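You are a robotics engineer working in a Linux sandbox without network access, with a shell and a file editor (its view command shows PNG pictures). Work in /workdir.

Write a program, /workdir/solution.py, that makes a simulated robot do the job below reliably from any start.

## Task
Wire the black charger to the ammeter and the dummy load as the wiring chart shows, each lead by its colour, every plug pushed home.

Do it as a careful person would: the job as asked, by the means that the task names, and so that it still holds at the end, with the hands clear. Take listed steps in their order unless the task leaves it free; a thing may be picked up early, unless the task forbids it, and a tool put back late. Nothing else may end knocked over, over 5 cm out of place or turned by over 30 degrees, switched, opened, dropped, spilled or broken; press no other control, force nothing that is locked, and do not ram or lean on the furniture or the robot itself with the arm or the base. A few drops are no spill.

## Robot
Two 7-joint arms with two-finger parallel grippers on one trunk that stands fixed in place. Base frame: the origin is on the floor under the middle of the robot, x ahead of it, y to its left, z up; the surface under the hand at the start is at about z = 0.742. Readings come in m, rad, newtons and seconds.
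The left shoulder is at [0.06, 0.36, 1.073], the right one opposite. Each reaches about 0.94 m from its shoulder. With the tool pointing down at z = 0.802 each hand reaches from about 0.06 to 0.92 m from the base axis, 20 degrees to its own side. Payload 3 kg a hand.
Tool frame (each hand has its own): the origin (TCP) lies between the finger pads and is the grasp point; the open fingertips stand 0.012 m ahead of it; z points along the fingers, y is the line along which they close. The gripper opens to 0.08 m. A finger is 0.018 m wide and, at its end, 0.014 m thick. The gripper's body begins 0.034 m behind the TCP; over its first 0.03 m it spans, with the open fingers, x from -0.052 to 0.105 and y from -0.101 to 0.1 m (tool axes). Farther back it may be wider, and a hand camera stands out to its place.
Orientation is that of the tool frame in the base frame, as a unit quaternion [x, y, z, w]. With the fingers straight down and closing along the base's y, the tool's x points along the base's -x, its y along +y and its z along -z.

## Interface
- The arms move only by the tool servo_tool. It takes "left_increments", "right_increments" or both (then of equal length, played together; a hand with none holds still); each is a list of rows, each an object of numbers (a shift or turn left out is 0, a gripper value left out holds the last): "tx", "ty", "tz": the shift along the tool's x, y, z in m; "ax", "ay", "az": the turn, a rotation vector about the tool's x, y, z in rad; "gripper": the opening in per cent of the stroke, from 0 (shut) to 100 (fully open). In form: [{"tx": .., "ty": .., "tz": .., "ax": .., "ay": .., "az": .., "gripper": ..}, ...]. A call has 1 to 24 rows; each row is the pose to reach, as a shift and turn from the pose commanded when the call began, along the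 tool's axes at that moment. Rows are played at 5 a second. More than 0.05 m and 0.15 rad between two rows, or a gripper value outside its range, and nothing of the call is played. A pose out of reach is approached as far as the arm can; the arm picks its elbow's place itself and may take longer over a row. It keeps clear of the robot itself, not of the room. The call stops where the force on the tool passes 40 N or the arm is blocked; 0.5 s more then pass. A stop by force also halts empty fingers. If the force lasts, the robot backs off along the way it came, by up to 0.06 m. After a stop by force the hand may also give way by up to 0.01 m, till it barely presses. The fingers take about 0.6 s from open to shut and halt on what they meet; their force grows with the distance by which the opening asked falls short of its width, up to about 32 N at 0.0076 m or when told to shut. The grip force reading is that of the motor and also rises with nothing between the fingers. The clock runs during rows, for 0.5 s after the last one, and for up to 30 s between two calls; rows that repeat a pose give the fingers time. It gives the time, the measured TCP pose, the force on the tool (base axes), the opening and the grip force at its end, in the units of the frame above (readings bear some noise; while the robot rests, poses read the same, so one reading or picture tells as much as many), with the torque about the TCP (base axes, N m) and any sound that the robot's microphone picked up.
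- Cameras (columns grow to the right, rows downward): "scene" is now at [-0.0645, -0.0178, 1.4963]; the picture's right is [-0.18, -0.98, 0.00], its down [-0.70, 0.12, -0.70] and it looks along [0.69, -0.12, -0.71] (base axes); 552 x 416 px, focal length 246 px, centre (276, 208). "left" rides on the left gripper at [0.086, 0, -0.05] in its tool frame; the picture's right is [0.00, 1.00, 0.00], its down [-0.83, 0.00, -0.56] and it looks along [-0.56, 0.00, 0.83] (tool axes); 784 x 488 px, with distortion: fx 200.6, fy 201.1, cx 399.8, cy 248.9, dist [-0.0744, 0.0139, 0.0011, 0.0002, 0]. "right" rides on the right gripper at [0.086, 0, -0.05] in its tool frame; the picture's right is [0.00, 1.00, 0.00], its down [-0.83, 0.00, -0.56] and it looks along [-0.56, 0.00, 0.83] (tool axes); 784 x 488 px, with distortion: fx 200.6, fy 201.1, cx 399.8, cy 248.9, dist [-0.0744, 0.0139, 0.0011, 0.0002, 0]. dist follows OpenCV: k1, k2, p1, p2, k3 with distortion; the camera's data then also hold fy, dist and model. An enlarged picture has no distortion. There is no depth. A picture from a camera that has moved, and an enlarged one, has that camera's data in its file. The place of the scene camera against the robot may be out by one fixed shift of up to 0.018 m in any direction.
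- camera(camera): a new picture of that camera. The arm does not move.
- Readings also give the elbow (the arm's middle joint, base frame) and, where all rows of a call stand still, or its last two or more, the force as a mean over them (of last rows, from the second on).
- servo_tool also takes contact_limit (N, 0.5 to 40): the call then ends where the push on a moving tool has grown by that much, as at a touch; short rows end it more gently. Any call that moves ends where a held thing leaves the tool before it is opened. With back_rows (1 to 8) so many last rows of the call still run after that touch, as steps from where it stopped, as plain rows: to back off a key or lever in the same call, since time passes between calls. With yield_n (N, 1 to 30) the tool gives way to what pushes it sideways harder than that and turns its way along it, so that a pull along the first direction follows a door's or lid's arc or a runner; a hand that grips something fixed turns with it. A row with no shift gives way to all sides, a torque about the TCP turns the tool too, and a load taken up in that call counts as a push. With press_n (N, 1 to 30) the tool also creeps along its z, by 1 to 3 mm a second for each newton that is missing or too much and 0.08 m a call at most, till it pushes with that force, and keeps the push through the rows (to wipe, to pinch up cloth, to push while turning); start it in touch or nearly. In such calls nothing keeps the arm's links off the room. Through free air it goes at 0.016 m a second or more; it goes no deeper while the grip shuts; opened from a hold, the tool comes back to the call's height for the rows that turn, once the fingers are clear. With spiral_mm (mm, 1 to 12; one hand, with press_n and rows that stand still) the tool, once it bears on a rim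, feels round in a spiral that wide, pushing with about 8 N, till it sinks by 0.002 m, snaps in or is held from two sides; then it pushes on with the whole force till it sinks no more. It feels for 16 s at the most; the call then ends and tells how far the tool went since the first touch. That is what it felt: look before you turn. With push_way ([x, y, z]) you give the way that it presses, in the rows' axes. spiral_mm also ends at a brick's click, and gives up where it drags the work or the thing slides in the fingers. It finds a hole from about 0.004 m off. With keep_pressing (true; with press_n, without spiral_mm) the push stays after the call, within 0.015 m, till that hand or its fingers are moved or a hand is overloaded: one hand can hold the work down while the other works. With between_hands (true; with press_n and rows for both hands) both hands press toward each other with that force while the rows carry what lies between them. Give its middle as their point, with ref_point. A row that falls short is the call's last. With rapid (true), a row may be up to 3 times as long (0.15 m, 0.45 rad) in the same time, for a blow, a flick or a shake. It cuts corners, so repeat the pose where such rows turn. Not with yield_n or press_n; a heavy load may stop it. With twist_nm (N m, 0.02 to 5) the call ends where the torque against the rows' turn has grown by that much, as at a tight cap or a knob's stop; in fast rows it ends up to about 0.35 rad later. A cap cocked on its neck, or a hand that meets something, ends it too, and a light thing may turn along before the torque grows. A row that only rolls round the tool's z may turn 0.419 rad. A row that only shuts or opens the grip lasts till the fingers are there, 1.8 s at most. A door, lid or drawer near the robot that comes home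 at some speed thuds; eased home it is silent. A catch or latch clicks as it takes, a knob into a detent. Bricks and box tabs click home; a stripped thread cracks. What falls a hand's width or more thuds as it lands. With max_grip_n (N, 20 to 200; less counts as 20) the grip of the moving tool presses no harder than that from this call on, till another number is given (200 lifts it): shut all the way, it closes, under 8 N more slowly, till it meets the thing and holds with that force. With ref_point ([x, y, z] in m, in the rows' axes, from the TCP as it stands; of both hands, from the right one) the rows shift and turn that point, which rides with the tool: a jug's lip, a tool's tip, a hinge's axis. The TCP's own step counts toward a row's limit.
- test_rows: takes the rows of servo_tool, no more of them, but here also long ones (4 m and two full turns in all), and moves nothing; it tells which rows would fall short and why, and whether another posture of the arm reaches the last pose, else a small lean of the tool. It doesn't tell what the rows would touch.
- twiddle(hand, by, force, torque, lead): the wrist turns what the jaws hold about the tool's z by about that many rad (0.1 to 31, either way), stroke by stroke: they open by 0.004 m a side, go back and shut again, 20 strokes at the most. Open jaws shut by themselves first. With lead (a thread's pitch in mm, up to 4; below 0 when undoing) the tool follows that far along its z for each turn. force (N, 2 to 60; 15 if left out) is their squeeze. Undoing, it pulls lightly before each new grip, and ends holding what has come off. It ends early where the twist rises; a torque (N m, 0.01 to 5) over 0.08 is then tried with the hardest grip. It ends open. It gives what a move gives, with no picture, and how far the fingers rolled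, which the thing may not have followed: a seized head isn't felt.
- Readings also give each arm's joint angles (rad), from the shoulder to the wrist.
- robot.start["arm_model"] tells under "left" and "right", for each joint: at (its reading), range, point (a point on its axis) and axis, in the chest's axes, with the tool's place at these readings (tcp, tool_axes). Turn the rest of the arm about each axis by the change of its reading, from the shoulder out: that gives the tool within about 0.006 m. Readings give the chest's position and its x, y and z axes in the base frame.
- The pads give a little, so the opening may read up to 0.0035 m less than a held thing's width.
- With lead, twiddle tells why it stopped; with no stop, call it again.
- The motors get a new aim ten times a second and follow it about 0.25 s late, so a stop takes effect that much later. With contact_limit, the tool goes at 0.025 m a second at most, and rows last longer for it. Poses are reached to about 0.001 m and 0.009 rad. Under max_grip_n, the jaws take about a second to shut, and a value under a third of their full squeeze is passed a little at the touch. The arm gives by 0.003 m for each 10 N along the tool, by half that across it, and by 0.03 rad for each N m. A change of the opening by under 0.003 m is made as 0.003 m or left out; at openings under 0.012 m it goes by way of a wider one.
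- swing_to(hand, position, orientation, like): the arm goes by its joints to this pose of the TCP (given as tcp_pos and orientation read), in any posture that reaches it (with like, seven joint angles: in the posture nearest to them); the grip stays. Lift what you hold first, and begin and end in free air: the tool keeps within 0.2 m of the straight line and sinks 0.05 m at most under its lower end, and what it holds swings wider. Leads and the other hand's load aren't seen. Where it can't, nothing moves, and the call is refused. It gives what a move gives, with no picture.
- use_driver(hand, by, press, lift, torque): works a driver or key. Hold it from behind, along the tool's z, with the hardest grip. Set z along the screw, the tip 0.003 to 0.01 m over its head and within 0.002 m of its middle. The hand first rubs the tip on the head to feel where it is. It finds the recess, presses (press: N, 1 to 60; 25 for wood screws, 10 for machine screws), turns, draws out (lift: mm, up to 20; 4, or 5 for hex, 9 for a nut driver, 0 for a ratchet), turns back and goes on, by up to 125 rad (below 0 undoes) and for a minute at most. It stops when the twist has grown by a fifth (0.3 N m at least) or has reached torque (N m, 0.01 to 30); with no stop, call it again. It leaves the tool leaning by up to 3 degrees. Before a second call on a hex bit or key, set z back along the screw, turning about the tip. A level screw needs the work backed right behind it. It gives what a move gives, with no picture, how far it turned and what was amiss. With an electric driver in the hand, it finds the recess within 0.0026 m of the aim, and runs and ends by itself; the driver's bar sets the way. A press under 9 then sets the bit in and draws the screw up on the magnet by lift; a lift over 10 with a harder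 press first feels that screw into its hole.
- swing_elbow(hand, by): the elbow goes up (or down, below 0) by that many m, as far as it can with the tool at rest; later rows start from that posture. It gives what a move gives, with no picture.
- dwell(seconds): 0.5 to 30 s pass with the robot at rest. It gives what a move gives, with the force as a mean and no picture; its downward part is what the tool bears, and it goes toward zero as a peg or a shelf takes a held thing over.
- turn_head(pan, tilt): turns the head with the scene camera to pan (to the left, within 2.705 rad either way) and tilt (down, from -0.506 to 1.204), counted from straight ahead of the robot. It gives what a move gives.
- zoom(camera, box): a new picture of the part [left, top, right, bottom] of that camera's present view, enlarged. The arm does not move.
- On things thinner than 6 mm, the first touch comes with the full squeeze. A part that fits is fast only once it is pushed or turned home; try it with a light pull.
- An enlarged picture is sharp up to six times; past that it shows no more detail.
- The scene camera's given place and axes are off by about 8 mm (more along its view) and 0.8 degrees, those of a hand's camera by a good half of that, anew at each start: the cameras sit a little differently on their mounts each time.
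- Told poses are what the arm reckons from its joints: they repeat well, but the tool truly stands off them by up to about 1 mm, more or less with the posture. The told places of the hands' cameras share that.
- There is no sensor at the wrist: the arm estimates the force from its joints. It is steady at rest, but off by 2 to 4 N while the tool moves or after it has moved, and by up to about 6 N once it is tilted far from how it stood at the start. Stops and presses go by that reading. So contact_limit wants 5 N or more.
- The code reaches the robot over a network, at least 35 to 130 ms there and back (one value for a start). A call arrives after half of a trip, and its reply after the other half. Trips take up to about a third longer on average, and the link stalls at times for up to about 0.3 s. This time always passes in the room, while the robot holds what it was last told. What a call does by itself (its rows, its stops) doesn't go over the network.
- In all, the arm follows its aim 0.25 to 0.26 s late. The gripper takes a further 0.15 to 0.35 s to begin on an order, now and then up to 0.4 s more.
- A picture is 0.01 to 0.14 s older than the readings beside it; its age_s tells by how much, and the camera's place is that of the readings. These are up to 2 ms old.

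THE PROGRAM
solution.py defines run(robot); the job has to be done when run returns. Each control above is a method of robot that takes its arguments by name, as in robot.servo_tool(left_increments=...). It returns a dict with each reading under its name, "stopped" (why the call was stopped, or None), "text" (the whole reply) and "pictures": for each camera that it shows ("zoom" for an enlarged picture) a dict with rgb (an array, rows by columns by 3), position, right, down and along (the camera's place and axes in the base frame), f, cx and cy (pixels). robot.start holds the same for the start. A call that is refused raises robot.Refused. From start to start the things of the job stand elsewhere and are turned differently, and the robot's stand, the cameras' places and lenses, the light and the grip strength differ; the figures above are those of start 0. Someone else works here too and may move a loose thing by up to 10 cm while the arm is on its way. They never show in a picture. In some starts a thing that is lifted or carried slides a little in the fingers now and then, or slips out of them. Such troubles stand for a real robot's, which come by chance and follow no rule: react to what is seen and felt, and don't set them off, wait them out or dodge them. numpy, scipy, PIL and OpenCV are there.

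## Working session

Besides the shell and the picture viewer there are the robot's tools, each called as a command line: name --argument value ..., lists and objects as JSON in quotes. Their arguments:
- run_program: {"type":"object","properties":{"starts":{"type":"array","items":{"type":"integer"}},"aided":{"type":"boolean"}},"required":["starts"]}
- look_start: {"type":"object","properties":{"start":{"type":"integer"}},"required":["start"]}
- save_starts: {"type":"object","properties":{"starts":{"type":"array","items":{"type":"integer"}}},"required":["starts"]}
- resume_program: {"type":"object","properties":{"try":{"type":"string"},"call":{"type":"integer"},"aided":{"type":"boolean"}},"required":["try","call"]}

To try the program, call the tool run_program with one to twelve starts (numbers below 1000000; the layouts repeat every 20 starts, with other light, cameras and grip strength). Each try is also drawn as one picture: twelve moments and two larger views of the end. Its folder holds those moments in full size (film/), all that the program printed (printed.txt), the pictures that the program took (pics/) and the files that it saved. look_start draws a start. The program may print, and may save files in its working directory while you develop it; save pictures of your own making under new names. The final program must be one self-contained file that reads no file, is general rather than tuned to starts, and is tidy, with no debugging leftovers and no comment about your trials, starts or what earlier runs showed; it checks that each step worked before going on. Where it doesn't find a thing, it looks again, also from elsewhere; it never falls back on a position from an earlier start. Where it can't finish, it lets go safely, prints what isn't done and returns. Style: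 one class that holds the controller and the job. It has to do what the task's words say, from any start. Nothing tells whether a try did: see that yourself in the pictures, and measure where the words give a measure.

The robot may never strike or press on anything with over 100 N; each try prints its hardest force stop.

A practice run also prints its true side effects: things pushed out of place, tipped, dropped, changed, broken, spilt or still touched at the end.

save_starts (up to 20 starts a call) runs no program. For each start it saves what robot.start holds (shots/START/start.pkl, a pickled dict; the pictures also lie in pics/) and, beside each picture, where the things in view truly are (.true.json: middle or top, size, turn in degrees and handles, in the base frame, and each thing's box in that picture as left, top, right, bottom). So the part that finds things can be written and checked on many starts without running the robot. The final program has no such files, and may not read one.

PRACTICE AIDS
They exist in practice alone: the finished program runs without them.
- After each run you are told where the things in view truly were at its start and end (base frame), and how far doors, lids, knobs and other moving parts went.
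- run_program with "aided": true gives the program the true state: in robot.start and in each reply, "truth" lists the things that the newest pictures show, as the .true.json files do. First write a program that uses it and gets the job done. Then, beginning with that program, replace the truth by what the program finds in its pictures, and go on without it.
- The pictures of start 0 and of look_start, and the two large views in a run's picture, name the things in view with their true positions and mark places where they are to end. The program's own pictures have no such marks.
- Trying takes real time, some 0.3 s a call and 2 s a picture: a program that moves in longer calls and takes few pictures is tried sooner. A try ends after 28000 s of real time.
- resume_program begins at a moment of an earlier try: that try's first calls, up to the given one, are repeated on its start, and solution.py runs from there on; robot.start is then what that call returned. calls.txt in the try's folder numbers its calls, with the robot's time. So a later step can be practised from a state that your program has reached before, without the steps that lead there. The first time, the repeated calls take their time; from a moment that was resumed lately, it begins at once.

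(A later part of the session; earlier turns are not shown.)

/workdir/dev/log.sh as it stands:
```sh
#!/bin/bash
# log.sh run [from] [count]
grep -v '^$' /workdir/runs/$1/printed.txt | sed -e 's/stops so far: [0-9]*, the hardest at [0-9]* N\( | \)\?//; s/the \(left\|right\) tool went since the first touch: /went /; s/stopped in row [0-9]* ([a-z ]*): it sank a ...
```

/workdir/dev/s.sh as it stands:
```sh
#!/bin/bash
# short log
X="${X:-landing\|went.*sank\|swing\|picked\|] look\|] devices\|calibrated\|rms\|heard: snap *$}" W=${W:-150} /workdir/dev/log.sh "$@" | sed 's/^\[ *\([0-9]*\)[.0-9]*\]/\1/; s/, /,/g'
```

```bash
cd /workdir; export X='landing\|went.*sank\|swing\|picked\|] look\|] devices\|calibrated\|rms\|heard: snap *|* *@\|INSERT True\| hold '; for s in 18 16 13 14; do echo "== $s"; W=150 dev/s.sh 027_start$s; done
```

```text
== 18
50 MOVE relay black left c0.29 [[0.413,-0.194,-86,8,0],[0.406,-0.123,-136,8,0]] v16 stuck yb 7s
101 MOVE rake black right c0.48 [[0.484,-0.188,0,12,0],[0.449,-0.205,0,12,0]] v21 stuck yb 6s
125 MOVE rake yellow left c0.80 [[0.519,0.132,-1,12,0],[0.471,0.075,-1,12,0]] v25 stuck y 8s
142 MOVE wire yellow left ammeter c1.80 [[0.442,0.071,-124,27,0],[0.533,-0.049,-1,27,0]] v29 stuck 3s
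200 MOVE relay yellow left c0.36 [[0.448,0.002,-129,-20,0],[0.408,0.043,-44,-20,0]] v35 stuck 4s
228 * TOUCH row 5 @lay_down
244 MOVE wire yellow left load c1.83 [[0.418,0.046,-93,27,0],[0.533,-0.156,0,27,0]] v40 stuck 4s
317 MOVE wire black right load c1.74 [[0.432,-0.201,114,22,0],[0.535,-0.244,0,22,0]] v46 stuck 7s
377 MOVE wire black right charger c3.40 [[0.4,-0.132,68,27,0],[0.564,0.152,-2,27,0]] v52 stuck 2s
442 MOVE wire red right charger c3.42 [[0.391,-0.128,60,22,0],[0.564,0.112,-2,22,-18]] v59 stuck 2s
510 MOVE wire green left load c3.47 [[0.369,-0.008,-80,27,0],[0.533,-0.2,0,27,0]] v66 stuck 7s
571 MOVE wire green left charger c4.13 [[0.32,-0.019,-61,22,0],[0.567,0.197,-2,22,0]] v72 stuck 2s
632 no move v78
636 no move v81
640 no move v84
649 MOVE wire red right ammeter c7.66 [[0.244,0.062,90,27,0],[0.534,-0.001,-1,27,0]] v87 stuck 3s
Trying again: no red plug lies where one seemed to be
659 no move v91
663 no move v94
668 no move v97
677 MOVE relay red left c3.04 [[0.242,0.039,-89,8,0],[0.323,-0.072,-44,8,0]] v100 stuck 4s
Trying again: no red plug lies where one seemed to be
686 no move v104
691 no move v107
695 no move v110
699 no move v113
703 no move v116
706 no move v119
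710 no move v122
Not done: the red lead isn't plugged into the ammeter.
714 END seated 7
end
== 16
44 MOVE rake yellow left c0.66 [[0.626,0.051,18,12,0],[0.562,0.03,18,12,0]] v16 stuck yybb 3s
73 MOVE tow yellow right c5.35 [[0.538,0.027,61,8,0],[0.509,-0.437,70,8,0],[0.549,-0.217,70,8,0]] v20 stuck yybb 7s
167 MOVE rake black right c1.22 [[0.664,-0.191,-0,20,0],[0.556,-0.062,-0,20,0]] v25 stuck bb 3s
193 MOVE rake black right c2.64 [[0.677,-0.229,-0,27,0],[0.511,-0.228,-0,27,0]] v29 stuck b 3s
221 MOVE rake black right c0.68 [[0.642,-0.123,-0,12,0],[0.607,-0.139,-0,12,0]] v33 stuck b 4s
251 MOVE wire yellow left ammeter c0.50 [[0.628,0.017,1,27,0],[0.683,-0.049,-0,27,0]] v37 stuck 6s
295 MOVE wire yellow left load c2.54 [[0.506,-0.203,-134,27,0],[0.683,-0.156,-0,27,0]] v43 stuck 3s
Trying again: other leads lie over the yellow plug
321 MOVE rake yellow right c0.92 [[0.543,-0.192,-0,12,0],[0.502,-0.173,-0,12,0]] v48 stuck 8s
328 * TOUCH row 7 @rake
332 * TOUCH row 2 @rake
349 MOVE wire yellow left load c3.31 [[0.479,-0.197,-126,27,0],[0.683,-0.156,-0,27,0]] v52 stuck 6s
Trying again: other leads lie over the yellow plug
374 MOVE rake yellow right c1.16 [[0.453,-0.177,-0,12,0],[0.48,-0.204,-0,12,0]] v57 stuck 10s
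385 * TOUCH row 5 @rake
391 MOVE relay yellow right c0.83 [[0.477,-0.207,52,8,0],[0.579,-0.314,114,8,0]] v61 stuck 2s
441 MOVE wire yellow right load c1.72 [[0.575,-0.305,-71,27,0],[0.683,-0.156,-0,27,0]] v66 stuck 3s
493 MOVE wire black right charger c1.96 [[0.549,-0.051,117,27,0],[0.635,0.142,18,27,0]] v72 stuck 2s
552 MOVE rake black right c0.63 [[0.631,-0.124,-0,12,0],[0.597,-0.108,-0,12,0]] v79 stuck b 5s
573 MOVE wire black right load c1.46 [[0.587,-0.107,91,27,0],[0.683,-0.244,-0,27,0]] v83 stuck 3s
639 MOVE wire green left charger c2.08 [[0.517,0.113,-55,27,0],[0.621,0.184,18,27,0]] v89 stuck 4s
680 SHORT at [ 0.59 0.181 0.926 18.516 26.679 -0.252] goal [ 0.592 0.18 0.962 18.546 26.121 -0.048] [0.789,0.52,-0.365,1.77,2.854,-0.574,-2
697 MOVE wire green right load c2.06 [[0.481,0.085,-53,22,0],[0.684,-0.2,-0,22,0]] v96 stuck 4s
Trying again: there is no room to grip the green plug
706 MOVE wire green right load c2.05 [[0.48,0.085,-53,22,0],[0.684,-0.2,-0,22,0]] v101 stuck 1s
Trying again: there is no room to grip the green plug
725 MOVE relay green left c0.17 [[0.482,0.082,-53,8,0],[0.468,0.034,0,8,0]] v106 stuck 4s
769 MOVE wire green right load c1.79 [[0.464,0.035,-6,27,0],[0.683,-0.2,-0,27,0]] v111 stuck 4s
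825 MOVE rake red right c1.06 [[0.469,-0.118,-0,12,0],[0.468,-0.285,-0,12,0]] v117 stuck 4s
Trying again: the red plug doesn't lie as it was seen
836 MOVE rake red right c1.08 [[0.469,-0.118,-0,12,0],[0.468,-0.285,-0,12,0]] v122 stuck 3s
Trying again: the red plug doesn't lie as it was seen
847 MOVE rake red right c1.16 [[0.47,-0.118,-0,12,0],[0.469,-0.286,-0,12,0]] v127 stuck 3s
Trying again: the red plug doesn't lie as it was seen
858 MOVE rake red right c1.09 [[0.47,-0.119,-0,12,0],[0.469,-0.286,-0,12,0]] v132 stuck 3s
Trying again: the red plug doesn't lie as it was seen
869 MOVE rake red right c1.10 [[0.47,-0.119,-0,12,0],[0.469,-0.286,-0,12,0]] v137 stuck 3s
Trying again: the red plug doesn't lie as it was seen
879 MOVE rake red right c1.17 [[0.469,-0.118,-0,12,0],[0.468,-0.285,-0,12,0]] v142 stuck 3s
Trying again: the red plug doesn't lie as it was seen
890 MOVE rake red right c1.36 [[0.45,-0.142,-0,12,0],[0.587,-0.143,-0,12,0]] v147 stuck 3s
Trying again: the red plug doesn't lie as it was seen
901 no move v152
906 no move v156
911 no move v160
916 MOVE rake red right c1.03 [[0.472,-0.115,-0,12,0],[0.471,-0.281,-0,12,0]] v164 stuck 3s
Trying again: the red plug doesn't lie as it was seen
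926 MOVE rake red right c1.41 [[0.469,-0.118,-0,12,0],[0.468,-0.286,-0,12,0]] v169 stuck 2s
Trying again: the red plug doesn't lie as it was seen
936 no move v174
940 no move v178
946 no move v182
950 MOVE rake red right c1.03 [[0.473,-0.115,-0,12,0],[0.472,-0.28,-0,12,0]] v186 stuck 3s
Trying again: the red plug doesn't lie as it was seen
961 MOVE rake red right c1.09 [[0.47,-0.119,-0,12,0],[0.469,-0.286,-0,12,0]] v191 stuck 2s
Trying again: the red plug doesn't lie as it was seen
972 MOVE rake red right c1.07 [[0.469,-0.118,-0,12,0],[0.468,-0.286,-0,12,0]] v196 stuck 2s
Trying again: the red plug doesn't lie as it was seen
982 MOVE rake red right c1.22 [[0.469,-0.118,-0,12,0],[0.468,-0.285,-0,12,0]] v201 stuck 2s
Trying again: the red plug doesn't lie as it was seen
993 MOVE rake red right c1.07 [[0.469,-0.118,-0,12,0],[0.468,-0.286,-0,12,0]] v206 stuck 2s
Trying again: the red plug doesn't lie as it was seen
1010 MOVE rake red left c1.49 [[0.438,-0.158,-0,12,0],[0.587,-0.159,-0,12,0]] v211 stuck 4s
Trying again: the red plug doesn't lie as it was seen
1026 MOVE rake red right c1.02 [[0.474,-0.114,-0,12,0],[0.473,-0.279,-0,12,0]] v216 stuck 5s
Trying again: the red plug doesn't lie as it was seen
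1034 no move v221
1039 no move v225
1044 no move v229
1049 MOVE rake red right c1.02 [[0.473,-0.115,-0,12,0],[0.471,-0.28,-0,12,0]] v233 stuck 3s
Trying again: the red plug doesn't lie as it was seen
1060 MOVE rake red right c1.27 [[0.469,-0.118,-0,12,0],[0.468,-0.285,-0,12,0]] v238 stuck 3s
Trying again: the red plug doesn't lie as it was seen
1076 MOVE rake red left c1.25 [[0.469,-0.118,-0,12,0],[0.468,-0.285,-0,12,0]] v243 stuck 6s
Trying again: the red plug doesn't lie as it was seen
1093 MOVE rake red right c1.02 [[0.474,-0.114,-0,12,0],[0.473,-0.279,-0,12,0]] v248 stuck 7s
Trying again: the red plug doesn't lie as it was seen
1102 no move v253
1107 no move v257
1113 no move v261
1117 no move v265
1122 no move v269
1126 no move v273
1131 no move v277
Not done: the red lead isn't plugged into the charger.
Not done: the red lead isn't plugged into the ammeter.
1137 END seated 6
end
== 13
44 MOVE rake yellow left c0.65 [[0.607,0.105,-0,12,0],[0.524,0.105,-0,12,0]] v16 stuck yybb 3s
74 MOVE tow yellow right c4.99 [[0.498,0.114,36,8,0],[0.459,-0.397,70,8,0],[0.499,-0.177,70,8,0]] v20 stuck yybb 7s
168 MOVE rake black right c1.03 [[0.607,-0.116,-0,12,0],[0.499,0.014,-0,12,0]] v25 stuck bb 3s
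202 MOVE rake black left c1.83 [[0.632,-0.142,-0,33,0],[0.477,-0.213,-0,33,0]] v29 stuck b 8s
211 * TOUCH row 6 @rake
215 * TOUCH row 2 @rake
237 MOVE rake black right c1.21 [[0.551,-0.168,0,12,0],[0.552,-0.374,0,12,0]] v33 stuck b 7s
261 MOVE wire yellow right ammeter c0.47 [[0.591,0.065,-10,27,0],[0.633,0.001,-0,27,0]] v37 stuck 3s
315 MOVE wire yellow left load c2.43 [[0.499,-0.128,-154,27,0],[0.633,-0.106,0,27,0]] v43 stuck 7s
378 MOVE wire black right load c1.22 [[0.604,-0.307,91,27,0],[0.633,-0.194,0,27,0]] v49 stuck 4s
430 MOVE wire red right ammeter c2.86 [[0.449,-0.075,81,27,0],[0.633,0.049,-0,27,0]] v55 stuck 3s
499 MOVE relay red left c0.32 [[0.397,-0.075,-122,-20,0],[0.436,-0.019,-158,-20,0]] v61 stuck 7s
544 MOVE wire red left charger c2.89 [[0.435,-0.018,27,27,0],[0.695,0.147,9,27,-30]] v66 stuck 3s
611 MOVE wire black right charger c3.97 [[0.53,0.012,84,27,0],[0.689,0.185,9,27,-6]] v73 stuck 8s
Trying again: other leads lie over the black plug
629 MOVE rake black left c1.03 [[0.549,-0.01,-0,12,0],[0.515,0.031,-0,12,0]] v78 stuck 6s
653 MOVE wire black right charger c2.39 [[0.503,0.045,94,27,0],[0.689,0.185,9,27,-6]] v82 stuck 4s
717 MOVE wire green left load c3.88 [[0.398,0.032,-75,27,0],[0.633,-0.15,0,27,0]] v89 stuck 8s
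787 MOVE wire green right charger c3.32 [[0.461,0.048,-35,27,0],[0.683,0.225,9,27,12]] v95 stuck 3s
Trying again: other leads lie over the green plug
801 MOVE rake green left c0.59 [[0.485,0.058,-0,12,0],[0.437,0.036,-0,12,0]] v100 stuck 4s
824 MOVE wire green right charger c4.07 [[0.432,0.012,-52,22,0],[0.684,0.224,9,22,18]] v104 stuck 5s
884 END seated 8
end
== 14
52 MOVE relay black left c0.27 [[0.546,-0.075,-111,-20,0],[0.554,-0.009,-180,-20,0]] v16 stuck b 10s
104 MOVE rake black right c0.61 [[0.61,-0.094,-0,12,0],[0.557,-0.094,-0,12,0]] v21 stuck b 6s
129 MOVE wire black left charger c0.81 [[0.553,-0.012,26,27,0],[0.602,0.117,14,27,0]] v25 stuck 7s
190 MOVE wire black right load c1.51 [[0.545,-0.078,69,27,0],[0.632,-0.243,0,27,0]] v32 stuck 6s
251 MOVE wire yellow left ammeter c2.65 [[0.498,0.064,-106,27,0],[0.632,-0.049,-0,27,0]] v38 stuck 6s
305 MOVE relay yellow left c0.66 [[0.543,0.046,-109,8,0],[0.522,-0.057,-44,8,0]] v44 stuck 3s
334 * TOUCH row 4 @lay_down
357 MOVE wire yellow right load c1.24 [[0.522,-0.059,-58,27,0],[0.632,-0.155,0,27,0]] v49 stuck 6s
413 MOVE wire green left charger c3.17 [[0.436,-0.005,-100,27,0],[0.591,0.159,14,27,0]] v55 stuck 3s
473 MOVE wire green left load c3.57 [[0.482,-0.014,-101,27,0],[0.632,-0.199,0,27,0]] v62 stuck 2s
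Trying again: other leads lie over the green plug
493 MOVE rake green right c0.79 [[0.503,-0.034,-0,12,0],[0.45,0.03,-0,12,0]] v67 stuck 7s
518 * stopped in row 7 (right hand): the force on the tool passed its limit at 58 N 
Trying again: the right arm stopped in row 7 (right hand): the force on the tool passed its limit at 58 N 
556 MOVE wire green left load c2.31 [[0.444,-0.007,29,27,0],[0.632,-0.199,0,27,0]] v75 stuck 6s
561 * stopped in row 6 (left hand): the force on the tool passed its limit at 49 N 
Trying again: the left arm stopped in row 6 (left hand): the force on the tool passed its limit at 49 N 
575 MOVE wire green left load c2.93 [[0.445,-0.007,29,27,0],[0.632,-0.199,0,27,0]] v80 stuck 3s
582 * stopped in row 6 (left hand): the force on the tool passed its limit at 42 N 
Trying again: the left arm stopped in row 6 (left hand): the force on the tool passed its limit at 42 N 
596 no move v85
602 no move v89
613 MOVE wire green right load c3.60 [[0.414,-0.242,76,27,0],[0.632,-0.199,0,27,0]] v93 stuck 7s
Trying again: no green plug lies where one seemed to be
626 no move v98
631 no move v102
637 MOVE wire green right load c2.98 [[0.416,-0.224,76,27,0],[0.632,-0.199,0,27,0]] v106 stuck 2s
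Trying again: no green plug lies where one seemed to be
648 no move v111
653 no move v115
658 MOVE wire green right load c2.98 [[0.415,-0.224,76,27,0],[0.632,-0.199,0,27,0]] v119 stuck 1s
Trying again: no green plug lies where one seemed to be
669 no move v124
674 no move v128
679 no move v132
691 MOVE relay green left c1.96 [[0.444,-0.008,30,8,0],[0.418,0.075,22,8,0]] v136 stuck 4s
Trying again: no green plug lies where one seemed to be
699 no move v141
704 no move v145
716 MOVE wire green right load c3.56 [[0.415,-0.241,76,27,0],[0.632,-0.199,0,27,0]] v149 stuck 4s
Trying again: no green plug lies where one seemed to be
725 no move v154
730 no move v158
736 no move v162
740 no move v166
746 no move v170
750 no move v174
755 no move v178
Not done: the red lead isn't plugged into the charger.
Not done: the red lead isn't plugged into the ammeter.
Not done: the green lead isn't plugged into the load.
762 END seated 5
end
```

```bash
cd /workdir; wc -l dev/p_*.py dev/tail*.py; cat dev/p_head.py; cat dev/p_motion.py
```

```text
   56 dev/p_head.py
  716 dev/p_job.py
  259 dev/p_motion.py
  514 dev/p_vision.py
  120 dev/tail_dev.py
   16 dev/tail_exp.py
    4 dev/tail_final.py
 1685 total
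"""Wires the charger to the ammeter and the dummy load with four banana leads."""
from contextlib import suppress
from functools import lru_cache
from itertools import product
from types import SimpleNamespace as Rec

import cv2
import numpy as np
from scipy.optimize import least_squares
from scipy.spatial.transform import Rotation

rad = np.radians
UP = np.array([0.0, 0.0, 1.0])

TABLE = 0.742
SOCKET_HEIGHT = 0.042

# The wiring chart: every lead joins the two sockets of its own colour.
CHART = {
    "red": ("charger", "ammeter"),
    "yellow": ("ammeter", "load"),
    "black": ("charger", "load"),
    "green": ("charger", "load"),
}
# Width, depth and height of each case, and how far left of its middle the sockets sit.
DEVICES = {
    "charger": Rec(size=(0.150, 0.255, 0.089), sockets={"green": 0.044, "black": 0.0, "red": -0.044}),
    "ammeter": Rec(size=(0.106, 0.110, 0.112), sockets={"red": 0.024, "yellow": -0.024}),
    "load": Rec(size=(0.150, 0.130, 0.092), sockets={"yellow": 0.044, "green": 0.0, "black": -0.044}),
}
RING_RADIUS = 0.0075
# How a thin cable shifts the red, green and blue of the bench behind it.
CABLE_TINT = {"red": (0.6, -0.6, -0.5), "yellow": (0.5, 0.3, -0.9), "green": (-0.9, 0.7, -0.3), "black": (-0.4, -0.4, -0.4)}

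# A plug is measured from its shoulder, the face that meets the panel.
PIN, BODY, TAIL = 0.016, 0.030, 0.009
PLUG_HALF, CHAMFER = 0.0065, 0.0024
FLAT = PLUG_HALF - CHAMFER

HANDS = ("left", "right")
SIDE = {"left": 1, "right": -1}
SHOULDER = np.array([0.06, 0.36, 1.073])
FINGERS_DOWN = np.diag([-1.0, 1.0, -1.0])
ON_CHAMFERS = 0.0138  # with a wider opening the fingers hold a plug by its chamfers
GRIP_BACK = 0.022     # the tool's middle grips this far behind a plug's shoulder
GRIP_LIFT = 0.0045    # the fingertips stay this high, above any cable that lies beside the plug
GRIP_OPEN = 0.027     # opening with which the fingers go round a plug
LEAD_REACH = 0.40     # a plug is never laid farther than this from its seated twin
OPEN_GROUND = 0.12    # this far from the cases a plug can be gripped however it is turned
GIVE = 0.0003         # metres that the arm gives for a newton


class Setback(Exception):
    """A step didn't work; the job looks afresh and plans again."""


    """A pose is x, y, z of the tool, then its yaw, its tilt (fingers leaning forward, away from the
    hand's camera) and its roll about the forward direction."""

    def __init__(self, robot):
        self.robot = robot
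        self.reading = robot.start
        self.troubles = (Setback, robot.Refused)
        self.mount = {hand: np.zeros(6) for hand in HANDS}
        self.white = {hand: np.ones(3, np.float32) for hand in HANDS}
        self.mat_light = dict.fromkeys(HANDS, 150.0)
        self.nominal_at, self.nominal_axes, self.aim = {}, {}, {}
        for hand in HANDS:
            at, axes = self.tool(hand)
            view = self.view_of(hand, robot.start["pictures"][hand])
            self.nominal_at[hand] = axes.T @ (view.told_at - at)
            self.nominal_axes[hand] = axes.T @ view.told_axes
            self.aim[hand] = np.array([*at, np.arctan2(-axes[1, 0], -axes[0, 0]), 0.0, 0.0])
        self.places = {}
        self.loose, self.stuck = [], []
        self.seated = set()
        self.failures = []
        self.watcher = "left"
        self.mirages = []
        self.covered = None
        self.snagged = set()
        self.bench = self.whole_bench = None
        self.random = np.random.default_rng(0)

    # ------------------------------------------------------------------ arms

    def tool(self, hand):
        return np.array(self.reading[hand + "_tcp_pos"]), Rotation.from_quat(self.reading[hand + "_orientation"]).as_matrix()

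    def opening(self, hand):
        return self.reading[hand + "_gripper_width"]

    def force(self, hand):
        return np.array(self.reading[hand + "_force"])

    @staticmethod
    def axes_of(pose):
        return Rotation.from_euler("ZXY", [pose[3], pose[5], -pose[4]]).as_matrix() @ FINGERS_DOWN

    @staticmethod
    def shifted(pose, shift):
        return pose + np.append(shift, np.zeros(3))

    @staticmethod
    def raised(pose, z):
        return np.array([*pose[:2], z, *pose[3:]])

    @staticmethod
    def between(poses, step, turn):
        """The poses along a path, at most a step and a turn apart."""
        out = []
        for a, b in zip(poses, poses[1:]):
            count = int(max(1, np.ceil(np.linalg.norm((b - a)[:3]) / step), np.ceil(np.abs((b - a)[3:]).sum() / turn)))
            out += [a + (b - a) * k / count for k in range(1, count + 1)]
        return out

    def rows(self, hand, poses, **extra):
        at, axes = self.tool(hand)
        return [dict(zip(("tx", "ty", "tz", "ax", "ay", "az"),
                         map(float, [*(axes.T @ (pose[:3] - at)), *Rotation.from_matrix(axes.T @ self.axes_of(pose)).as_rotvec()])),
                     **extra) for pose in poses]

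    def servo(self, hand, rows, **options):
        self.reading = self.robot.servo_tool(**{hand + "_increments": rows}, **options)
        return self.reading["stopped"]

    def here(self, hand):
        """The measured pose, with its yaw counted on from the last one aimed at."""
        at, axes = self.tool(hand)
        yaw, roll, tilt = Rotation.from_matrix(axes @ FINGERS_DOWN).as_euler("ZXY")
        return np.array([*at, self.aim[hand][3] + self.wrap(yaw - self.aim[hand][3]), -tilt, roll])

    def move(self, hand, *path, step=0.04, opening=None, touch=None):
        """Goes through the poses. With touch (N) it ends at a contact and tells so; any other stop is a setback.
        A hand that has run into something goes gently till it has been seen to be free."""
        poses = self.between([self.here(hand), *path], step, 0.125)
        extra = {} if opening is None else {"gripper": opening / 0.08 * 100}
        options = {"contact_limit": touch or 14} if touch or hand in self.snagged else {}
        while poses:
            batch, poses = poses[:23], poses[23:]
            stopped = self.servo(hand, self.rows(hand, batch + batch[-1:] * (not poses), **extra), **options)
            self.aim[hand] = batch[len(batch) // 2]
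            self.aim[hand] = self.here(hand)
            if stopped and "force" in stopped:
                if touch:
                    return True
                self.snagged.add(hand)
            if stopped:
                raise Setback(f"the {hand} arm {stopped}")
            if np.abs(self.aim[hand] - batch[-1])[:3].max() > 0.02 or np.abs(self.aim[hand] - batch[-1])[3:].max() > 0.1:
                raise Setback(f"the {hand} arm fell short of its aim")
        return False

    def settle(self, hand, pose):
        """Takes out the last millimetre of a move."""
        for _ in range(3):
            error = np.abs(self.here(hand) - pose)
            if error[:3].max() < 0.0006 and error[3:].max() < 0.01:
                break
            self.move(hand, pose)

    def grip(self, hand, opening):
        return self.servo(hand, [{"gripper": opening / 0.08 * 100}] * 2)

    def feel_in(self, hand, way):
        """Feels for a hole along a direction of the base frame, with a light push."""
        self.servo(hand, [{}] * 5, press_n=11, push_way=(self.tool(hand)[1].T @ way).tolist(), spiral_mm=4)

    def nudge(self, hand, shift, shares=(1, 1)):
        """Shifts the aim rather than the measured pose, so that a push is kept up."""
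        shift = self.tool(hand)[1].T @ shift
        self.servo(hand, [dict(zip(("tx", "ty", "tz"), map(float, share * shift))) for share in shares])

    def lean(self, hand, push, rest):
        """Brings about a push by the arm's own give. Unlike a press by force, this can't shove a loose case
        farther than a few millimetres. rest is the force reading in free air."""
        self.nudge(hand, (push - rest + self.force(hand)) * GIVE)

    def ease(self, hand, rest):
        for _ in range(4):
            if np.linalg.norm(self.force(hand) - rest) > 4:
                self.lean(hand, np.zeros(3), rest)

    def snapped(self):
        return "snap" in self.reading["text"]

    def picture(self, hand):
        return self.view_of(hand, self.robot.camera(camera=hand)["pictures"][hand])

    def close_up(self, hand, points, margin):
        """An enlarged picture of the surroundings of some points."""
        at, axes = self.tool(hand)
        view = self.view_of(hand, self.robot.start["pictures"][hand])
        view.told_at, view.told_axes = at + axes @ self.nominal_at[hand], axes @ self.nominal_axes[hand]
        around = np.reshape(points, (-1, 1, 3)) + margin * np.vstack([np.eye(3), -np.eye(3)])
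        pixels = self.project(view, around.reshape(-1, 3))
        size = np.array(view.rgb.shape[1::-1])
        half = size / 2 * np.clip((np.ptp(pixels, axis=0) / size).max(), 1 / 6, 0.6)
        middle = np.clip((pixels.min(0) + pixels.max(0)) / 2, half, size - half)
        box = [int(v) for v in (*np.ceil(middle - half), *np.floor(middle + half))]
        return self.view_of(hand, self.robot.zoom(camera=hand, box=box)["pictures"]["zoom"])

    # ------------------------------------------------------------------ reach and clearance

    def stretch(self, hand, pose):
        """Distance from the shoulder to the wrist, and the wrist's bearing from the shoulder."""
        along = self.axes_of(pose)[:, 2]
        arm = pose[:3] - 0.207 * along - SHOULDER * [1, SIDE[hand], 1]
        return np.hypot(arm @ along, np.linalg.norm(np.cross(arm, along)) - 0.088), np.arctan2(arm[1], arm[0])

    def cramp(self, hand, pose):
        """How near a pose comes to folding the elbow right up or bending the wrist right back, from 0 to 1 and beyond."""
        length, bearing = self.stretch(hand, pose)
        along = self.axes_of(pose)[:, 2]
        pitch = np.arctan2(-along[2], along @ self.heading(bearing))
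        drop = SHOULDER[2] - pose[2] + 0.207 * along[2] + 0.088 * np.cos(pitch)
        forearm = np.arcsin(min(drop / length, 1)) + np.arccos(min((length ** 2 + 0.0476) / (0.7856 * length), 1)) + 0.211
        return max(0, (0.32 - length) / 0.06, (forearm - pitch - 0.15) / 0.37)

    def within_reach(self, hand, pose):
        """The pose with its yaw in the range of this hand's last joint, or None if it is out of reach."""
        length, bearing = self.stretch(hand, pose)
        middle = bearing - SIDE[hand] * rad(45)
        turn = self.wrap(pose[3] - middle)
        if length > 0.695 or abs(turn) > rad(152):
            return None
        return np.array([*pose[:3], middle + turn, *pose[4:]])

    def arm_follows(self, hand, path):
        poses = self.between([self.here(hand), *path], 1.0, 1.2)
        try:
            return "fall short" not in self.robot.test_rows(**{hand + "_increments": self.rows(hand, poses)})["text"]
        except self.robot.Refused:
            return False

    @staticmethod
    @lru_cache(None)
    def hand_points(opening):
        """Points on the fingers, and on the rest of the hand and wrist, in the tool's frame."""
        def block(xs, ys, zs):
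            return np.stack(np.meshgrid(xs, ys, zs), -1).reshape(-1, 3)

        span = np.linspace
        fingers = [block(span(-0.009, 0.009, 4), side * (opening / 2 + np.array(ys)), [z]) for side in (-1, 1)
                   for z, ys in ((0.012, (0, 0.007, 0.014)), (0.005, (0, 0.014)), (-0.002, (0, 0.015)), (-0.01, (0, 0.018)),
                                 (-0.018, (0.006, 0.022)), (-0.026, (0.006, 0.026)))]
        palm = block(span(-0.019, 0.019, 5), span(-0.101, 0.101, 35), [-0.034])
        flanks = [block([-x, x], span(-0.101, 0.101, 21), [z]) for x, z in ((0.019, -0.044), (0.019, -0.054), (0.02, -0.064), (0.025, -0.08), (0.032, -0.1))]
        back = block(span(-0.052, -0.022, 7), span(-0.025, 0.025, 7), [-0.045, -0.06, -0.08])
        camera = [block([x], span(-0.018, 0.018, 5), [z]) for x, z in ((0.1, -0.054), (0.106, -0.064), (0.088, -0.06), (0.075, -0.068))]
        angles = span(0, 2 * np.pi, 20, endpoint=False)
        wrist = [np.stack([r * np.cos(angles), r * np.sin(angles), np.full(20, z)], 1) for r, z in ((0.046, -0.1), (0.05, -0.15), (0.06, -0.2))]
        return np.vstack(fingers), np.vstack([palm, *flanks, back, *camera, *wrist])

    def free_sockets(self, colour=None):
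        return [(device, c) for c in CHART for device in CHART[c] if (device, c) not in self.seated and colour in (None, c)]

    def seated_plug(self, device, colour):
        return Rec(colour=colour, at=self.socket(device, colour), yaw=self.places[device][3])

    def clearance(self, pose, opening, ignore=(), seated=None):
        """The hand's least distance from the cases, the plugs and (fingers apart) the bench."""
        axes = self.axes_of(pose)
        fingers, rest = (pose[:3] + part @ axes.T for part in self.hand_points(opening))
        points = np.vstack([fingers, rest])
        least = min([rest[:, 2].min() - TABLE] + [self.case_distance(device, points).min() for device in self.places])
        points = points[points[:, 2] < TABLE + SOCKET_HEIGHT + 0.03]
        plugs = [self.seated_plug(*key) for key in (self.seated if seated is None else seated)]
        for plug in plugs + [p for p in self.loose if not any(p is other for other in ignore)]:
            if len(points) and np.linalg.norm(plug.at - pose[:3]) < 0.18:
                ahead = self.heading(plug.yaw)
                for middle, half in ((-BODY / 2, (BODY / 2, PLUG_HALF, PLUG_HALF)), (-0.0125, (0.028, 0.003, 0.003))):
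                    least = min(least, self.box_distance(points, plug.at + middle * ahead, plug.yaw, np.array(half)).min())
        return least

    def route(self, hand, start, goal, opening, ignore=()):
        """Poses that lead from start to goal: up, across at the lowest free height, and down."""
        for height in (0.075, 0.10, 0.13, 0.17):
            a, b = (self.raised(pose, max(pose[2], TABLE + height)) for pose in (start, goal))
            if all(self.clearance(pose, opening, ignore) > 0.012 for pose in self.between([a, b], 0.02, 0.15)[:-1]):
                break
        return [a, b, goal]

    def travel(self, hand, goal, opening=None, step=0.04):
        """Takes a hand to a pose, with the other hand out of its way."""
        self.park(HANDS[1 - HANDS.index(hand)])
        width = round(max(self.opening(hand), opening or 0), 3)
        self.move(hand, *self.route(hand, self.here(hand), goal, width), opening=opening, step=step)

    def park(self, hand):
        """Takes a hand to its own side."""
        self.unwind(hand)
        goal, now = np.array([0.36, SIDE[hand] * 0.52, 1.05, 0, 0, 0]), self.here(hand)
        if np.abs(now - goal).max() > 0.02:
            self.move(hand, self.raised(now, max(now[2], TABLE + 0.15)), goal, step=0.048)

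    def unwind(self, hand):
        """The arm's joints wind up as it works. If they have, it lifts the hand and swings into an easy posture.
        A wrist that has turned over only lets the hand rise if the fingers lean well forward."""
        for outward in np.arange(6) * 0.04:
            joints = np.abs(self.reading[hand + "_joint angles"])
            if max(joints[2], joints[4]) < 1.0:
                return
            now = self.here(hand)
            high = np.array([min(now[0], 0.44), now[1], 1.05, now[3], rad(50) if joints[4] > 1.5 else now[4], now[5]])
            with suppress(Setback):
                self.move(hand, self.raised(now, max(now[2], TABLE + 0.13)), high, step=0.048)
            goal = np.array([0.42, high[1] + SIDE[hand] * outward, 1.05, 0, 0, 0])
            turn = float(-SIDE[hand] * self.stretch(hand, goal)[1])
            with suppress(self.robot.Refused):
                if self.here(hand)[2] > 0.97:
                    self.reading = self.robot.swing_to(hand=hand, position=goal[:3].tolist(), orientation=[0, 1, 0, 0],
                                                       like=[turn, -0.1, 0, 2.3, 0, 1.0, turn])
                    self.aim[hand] = goal
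                    return
```

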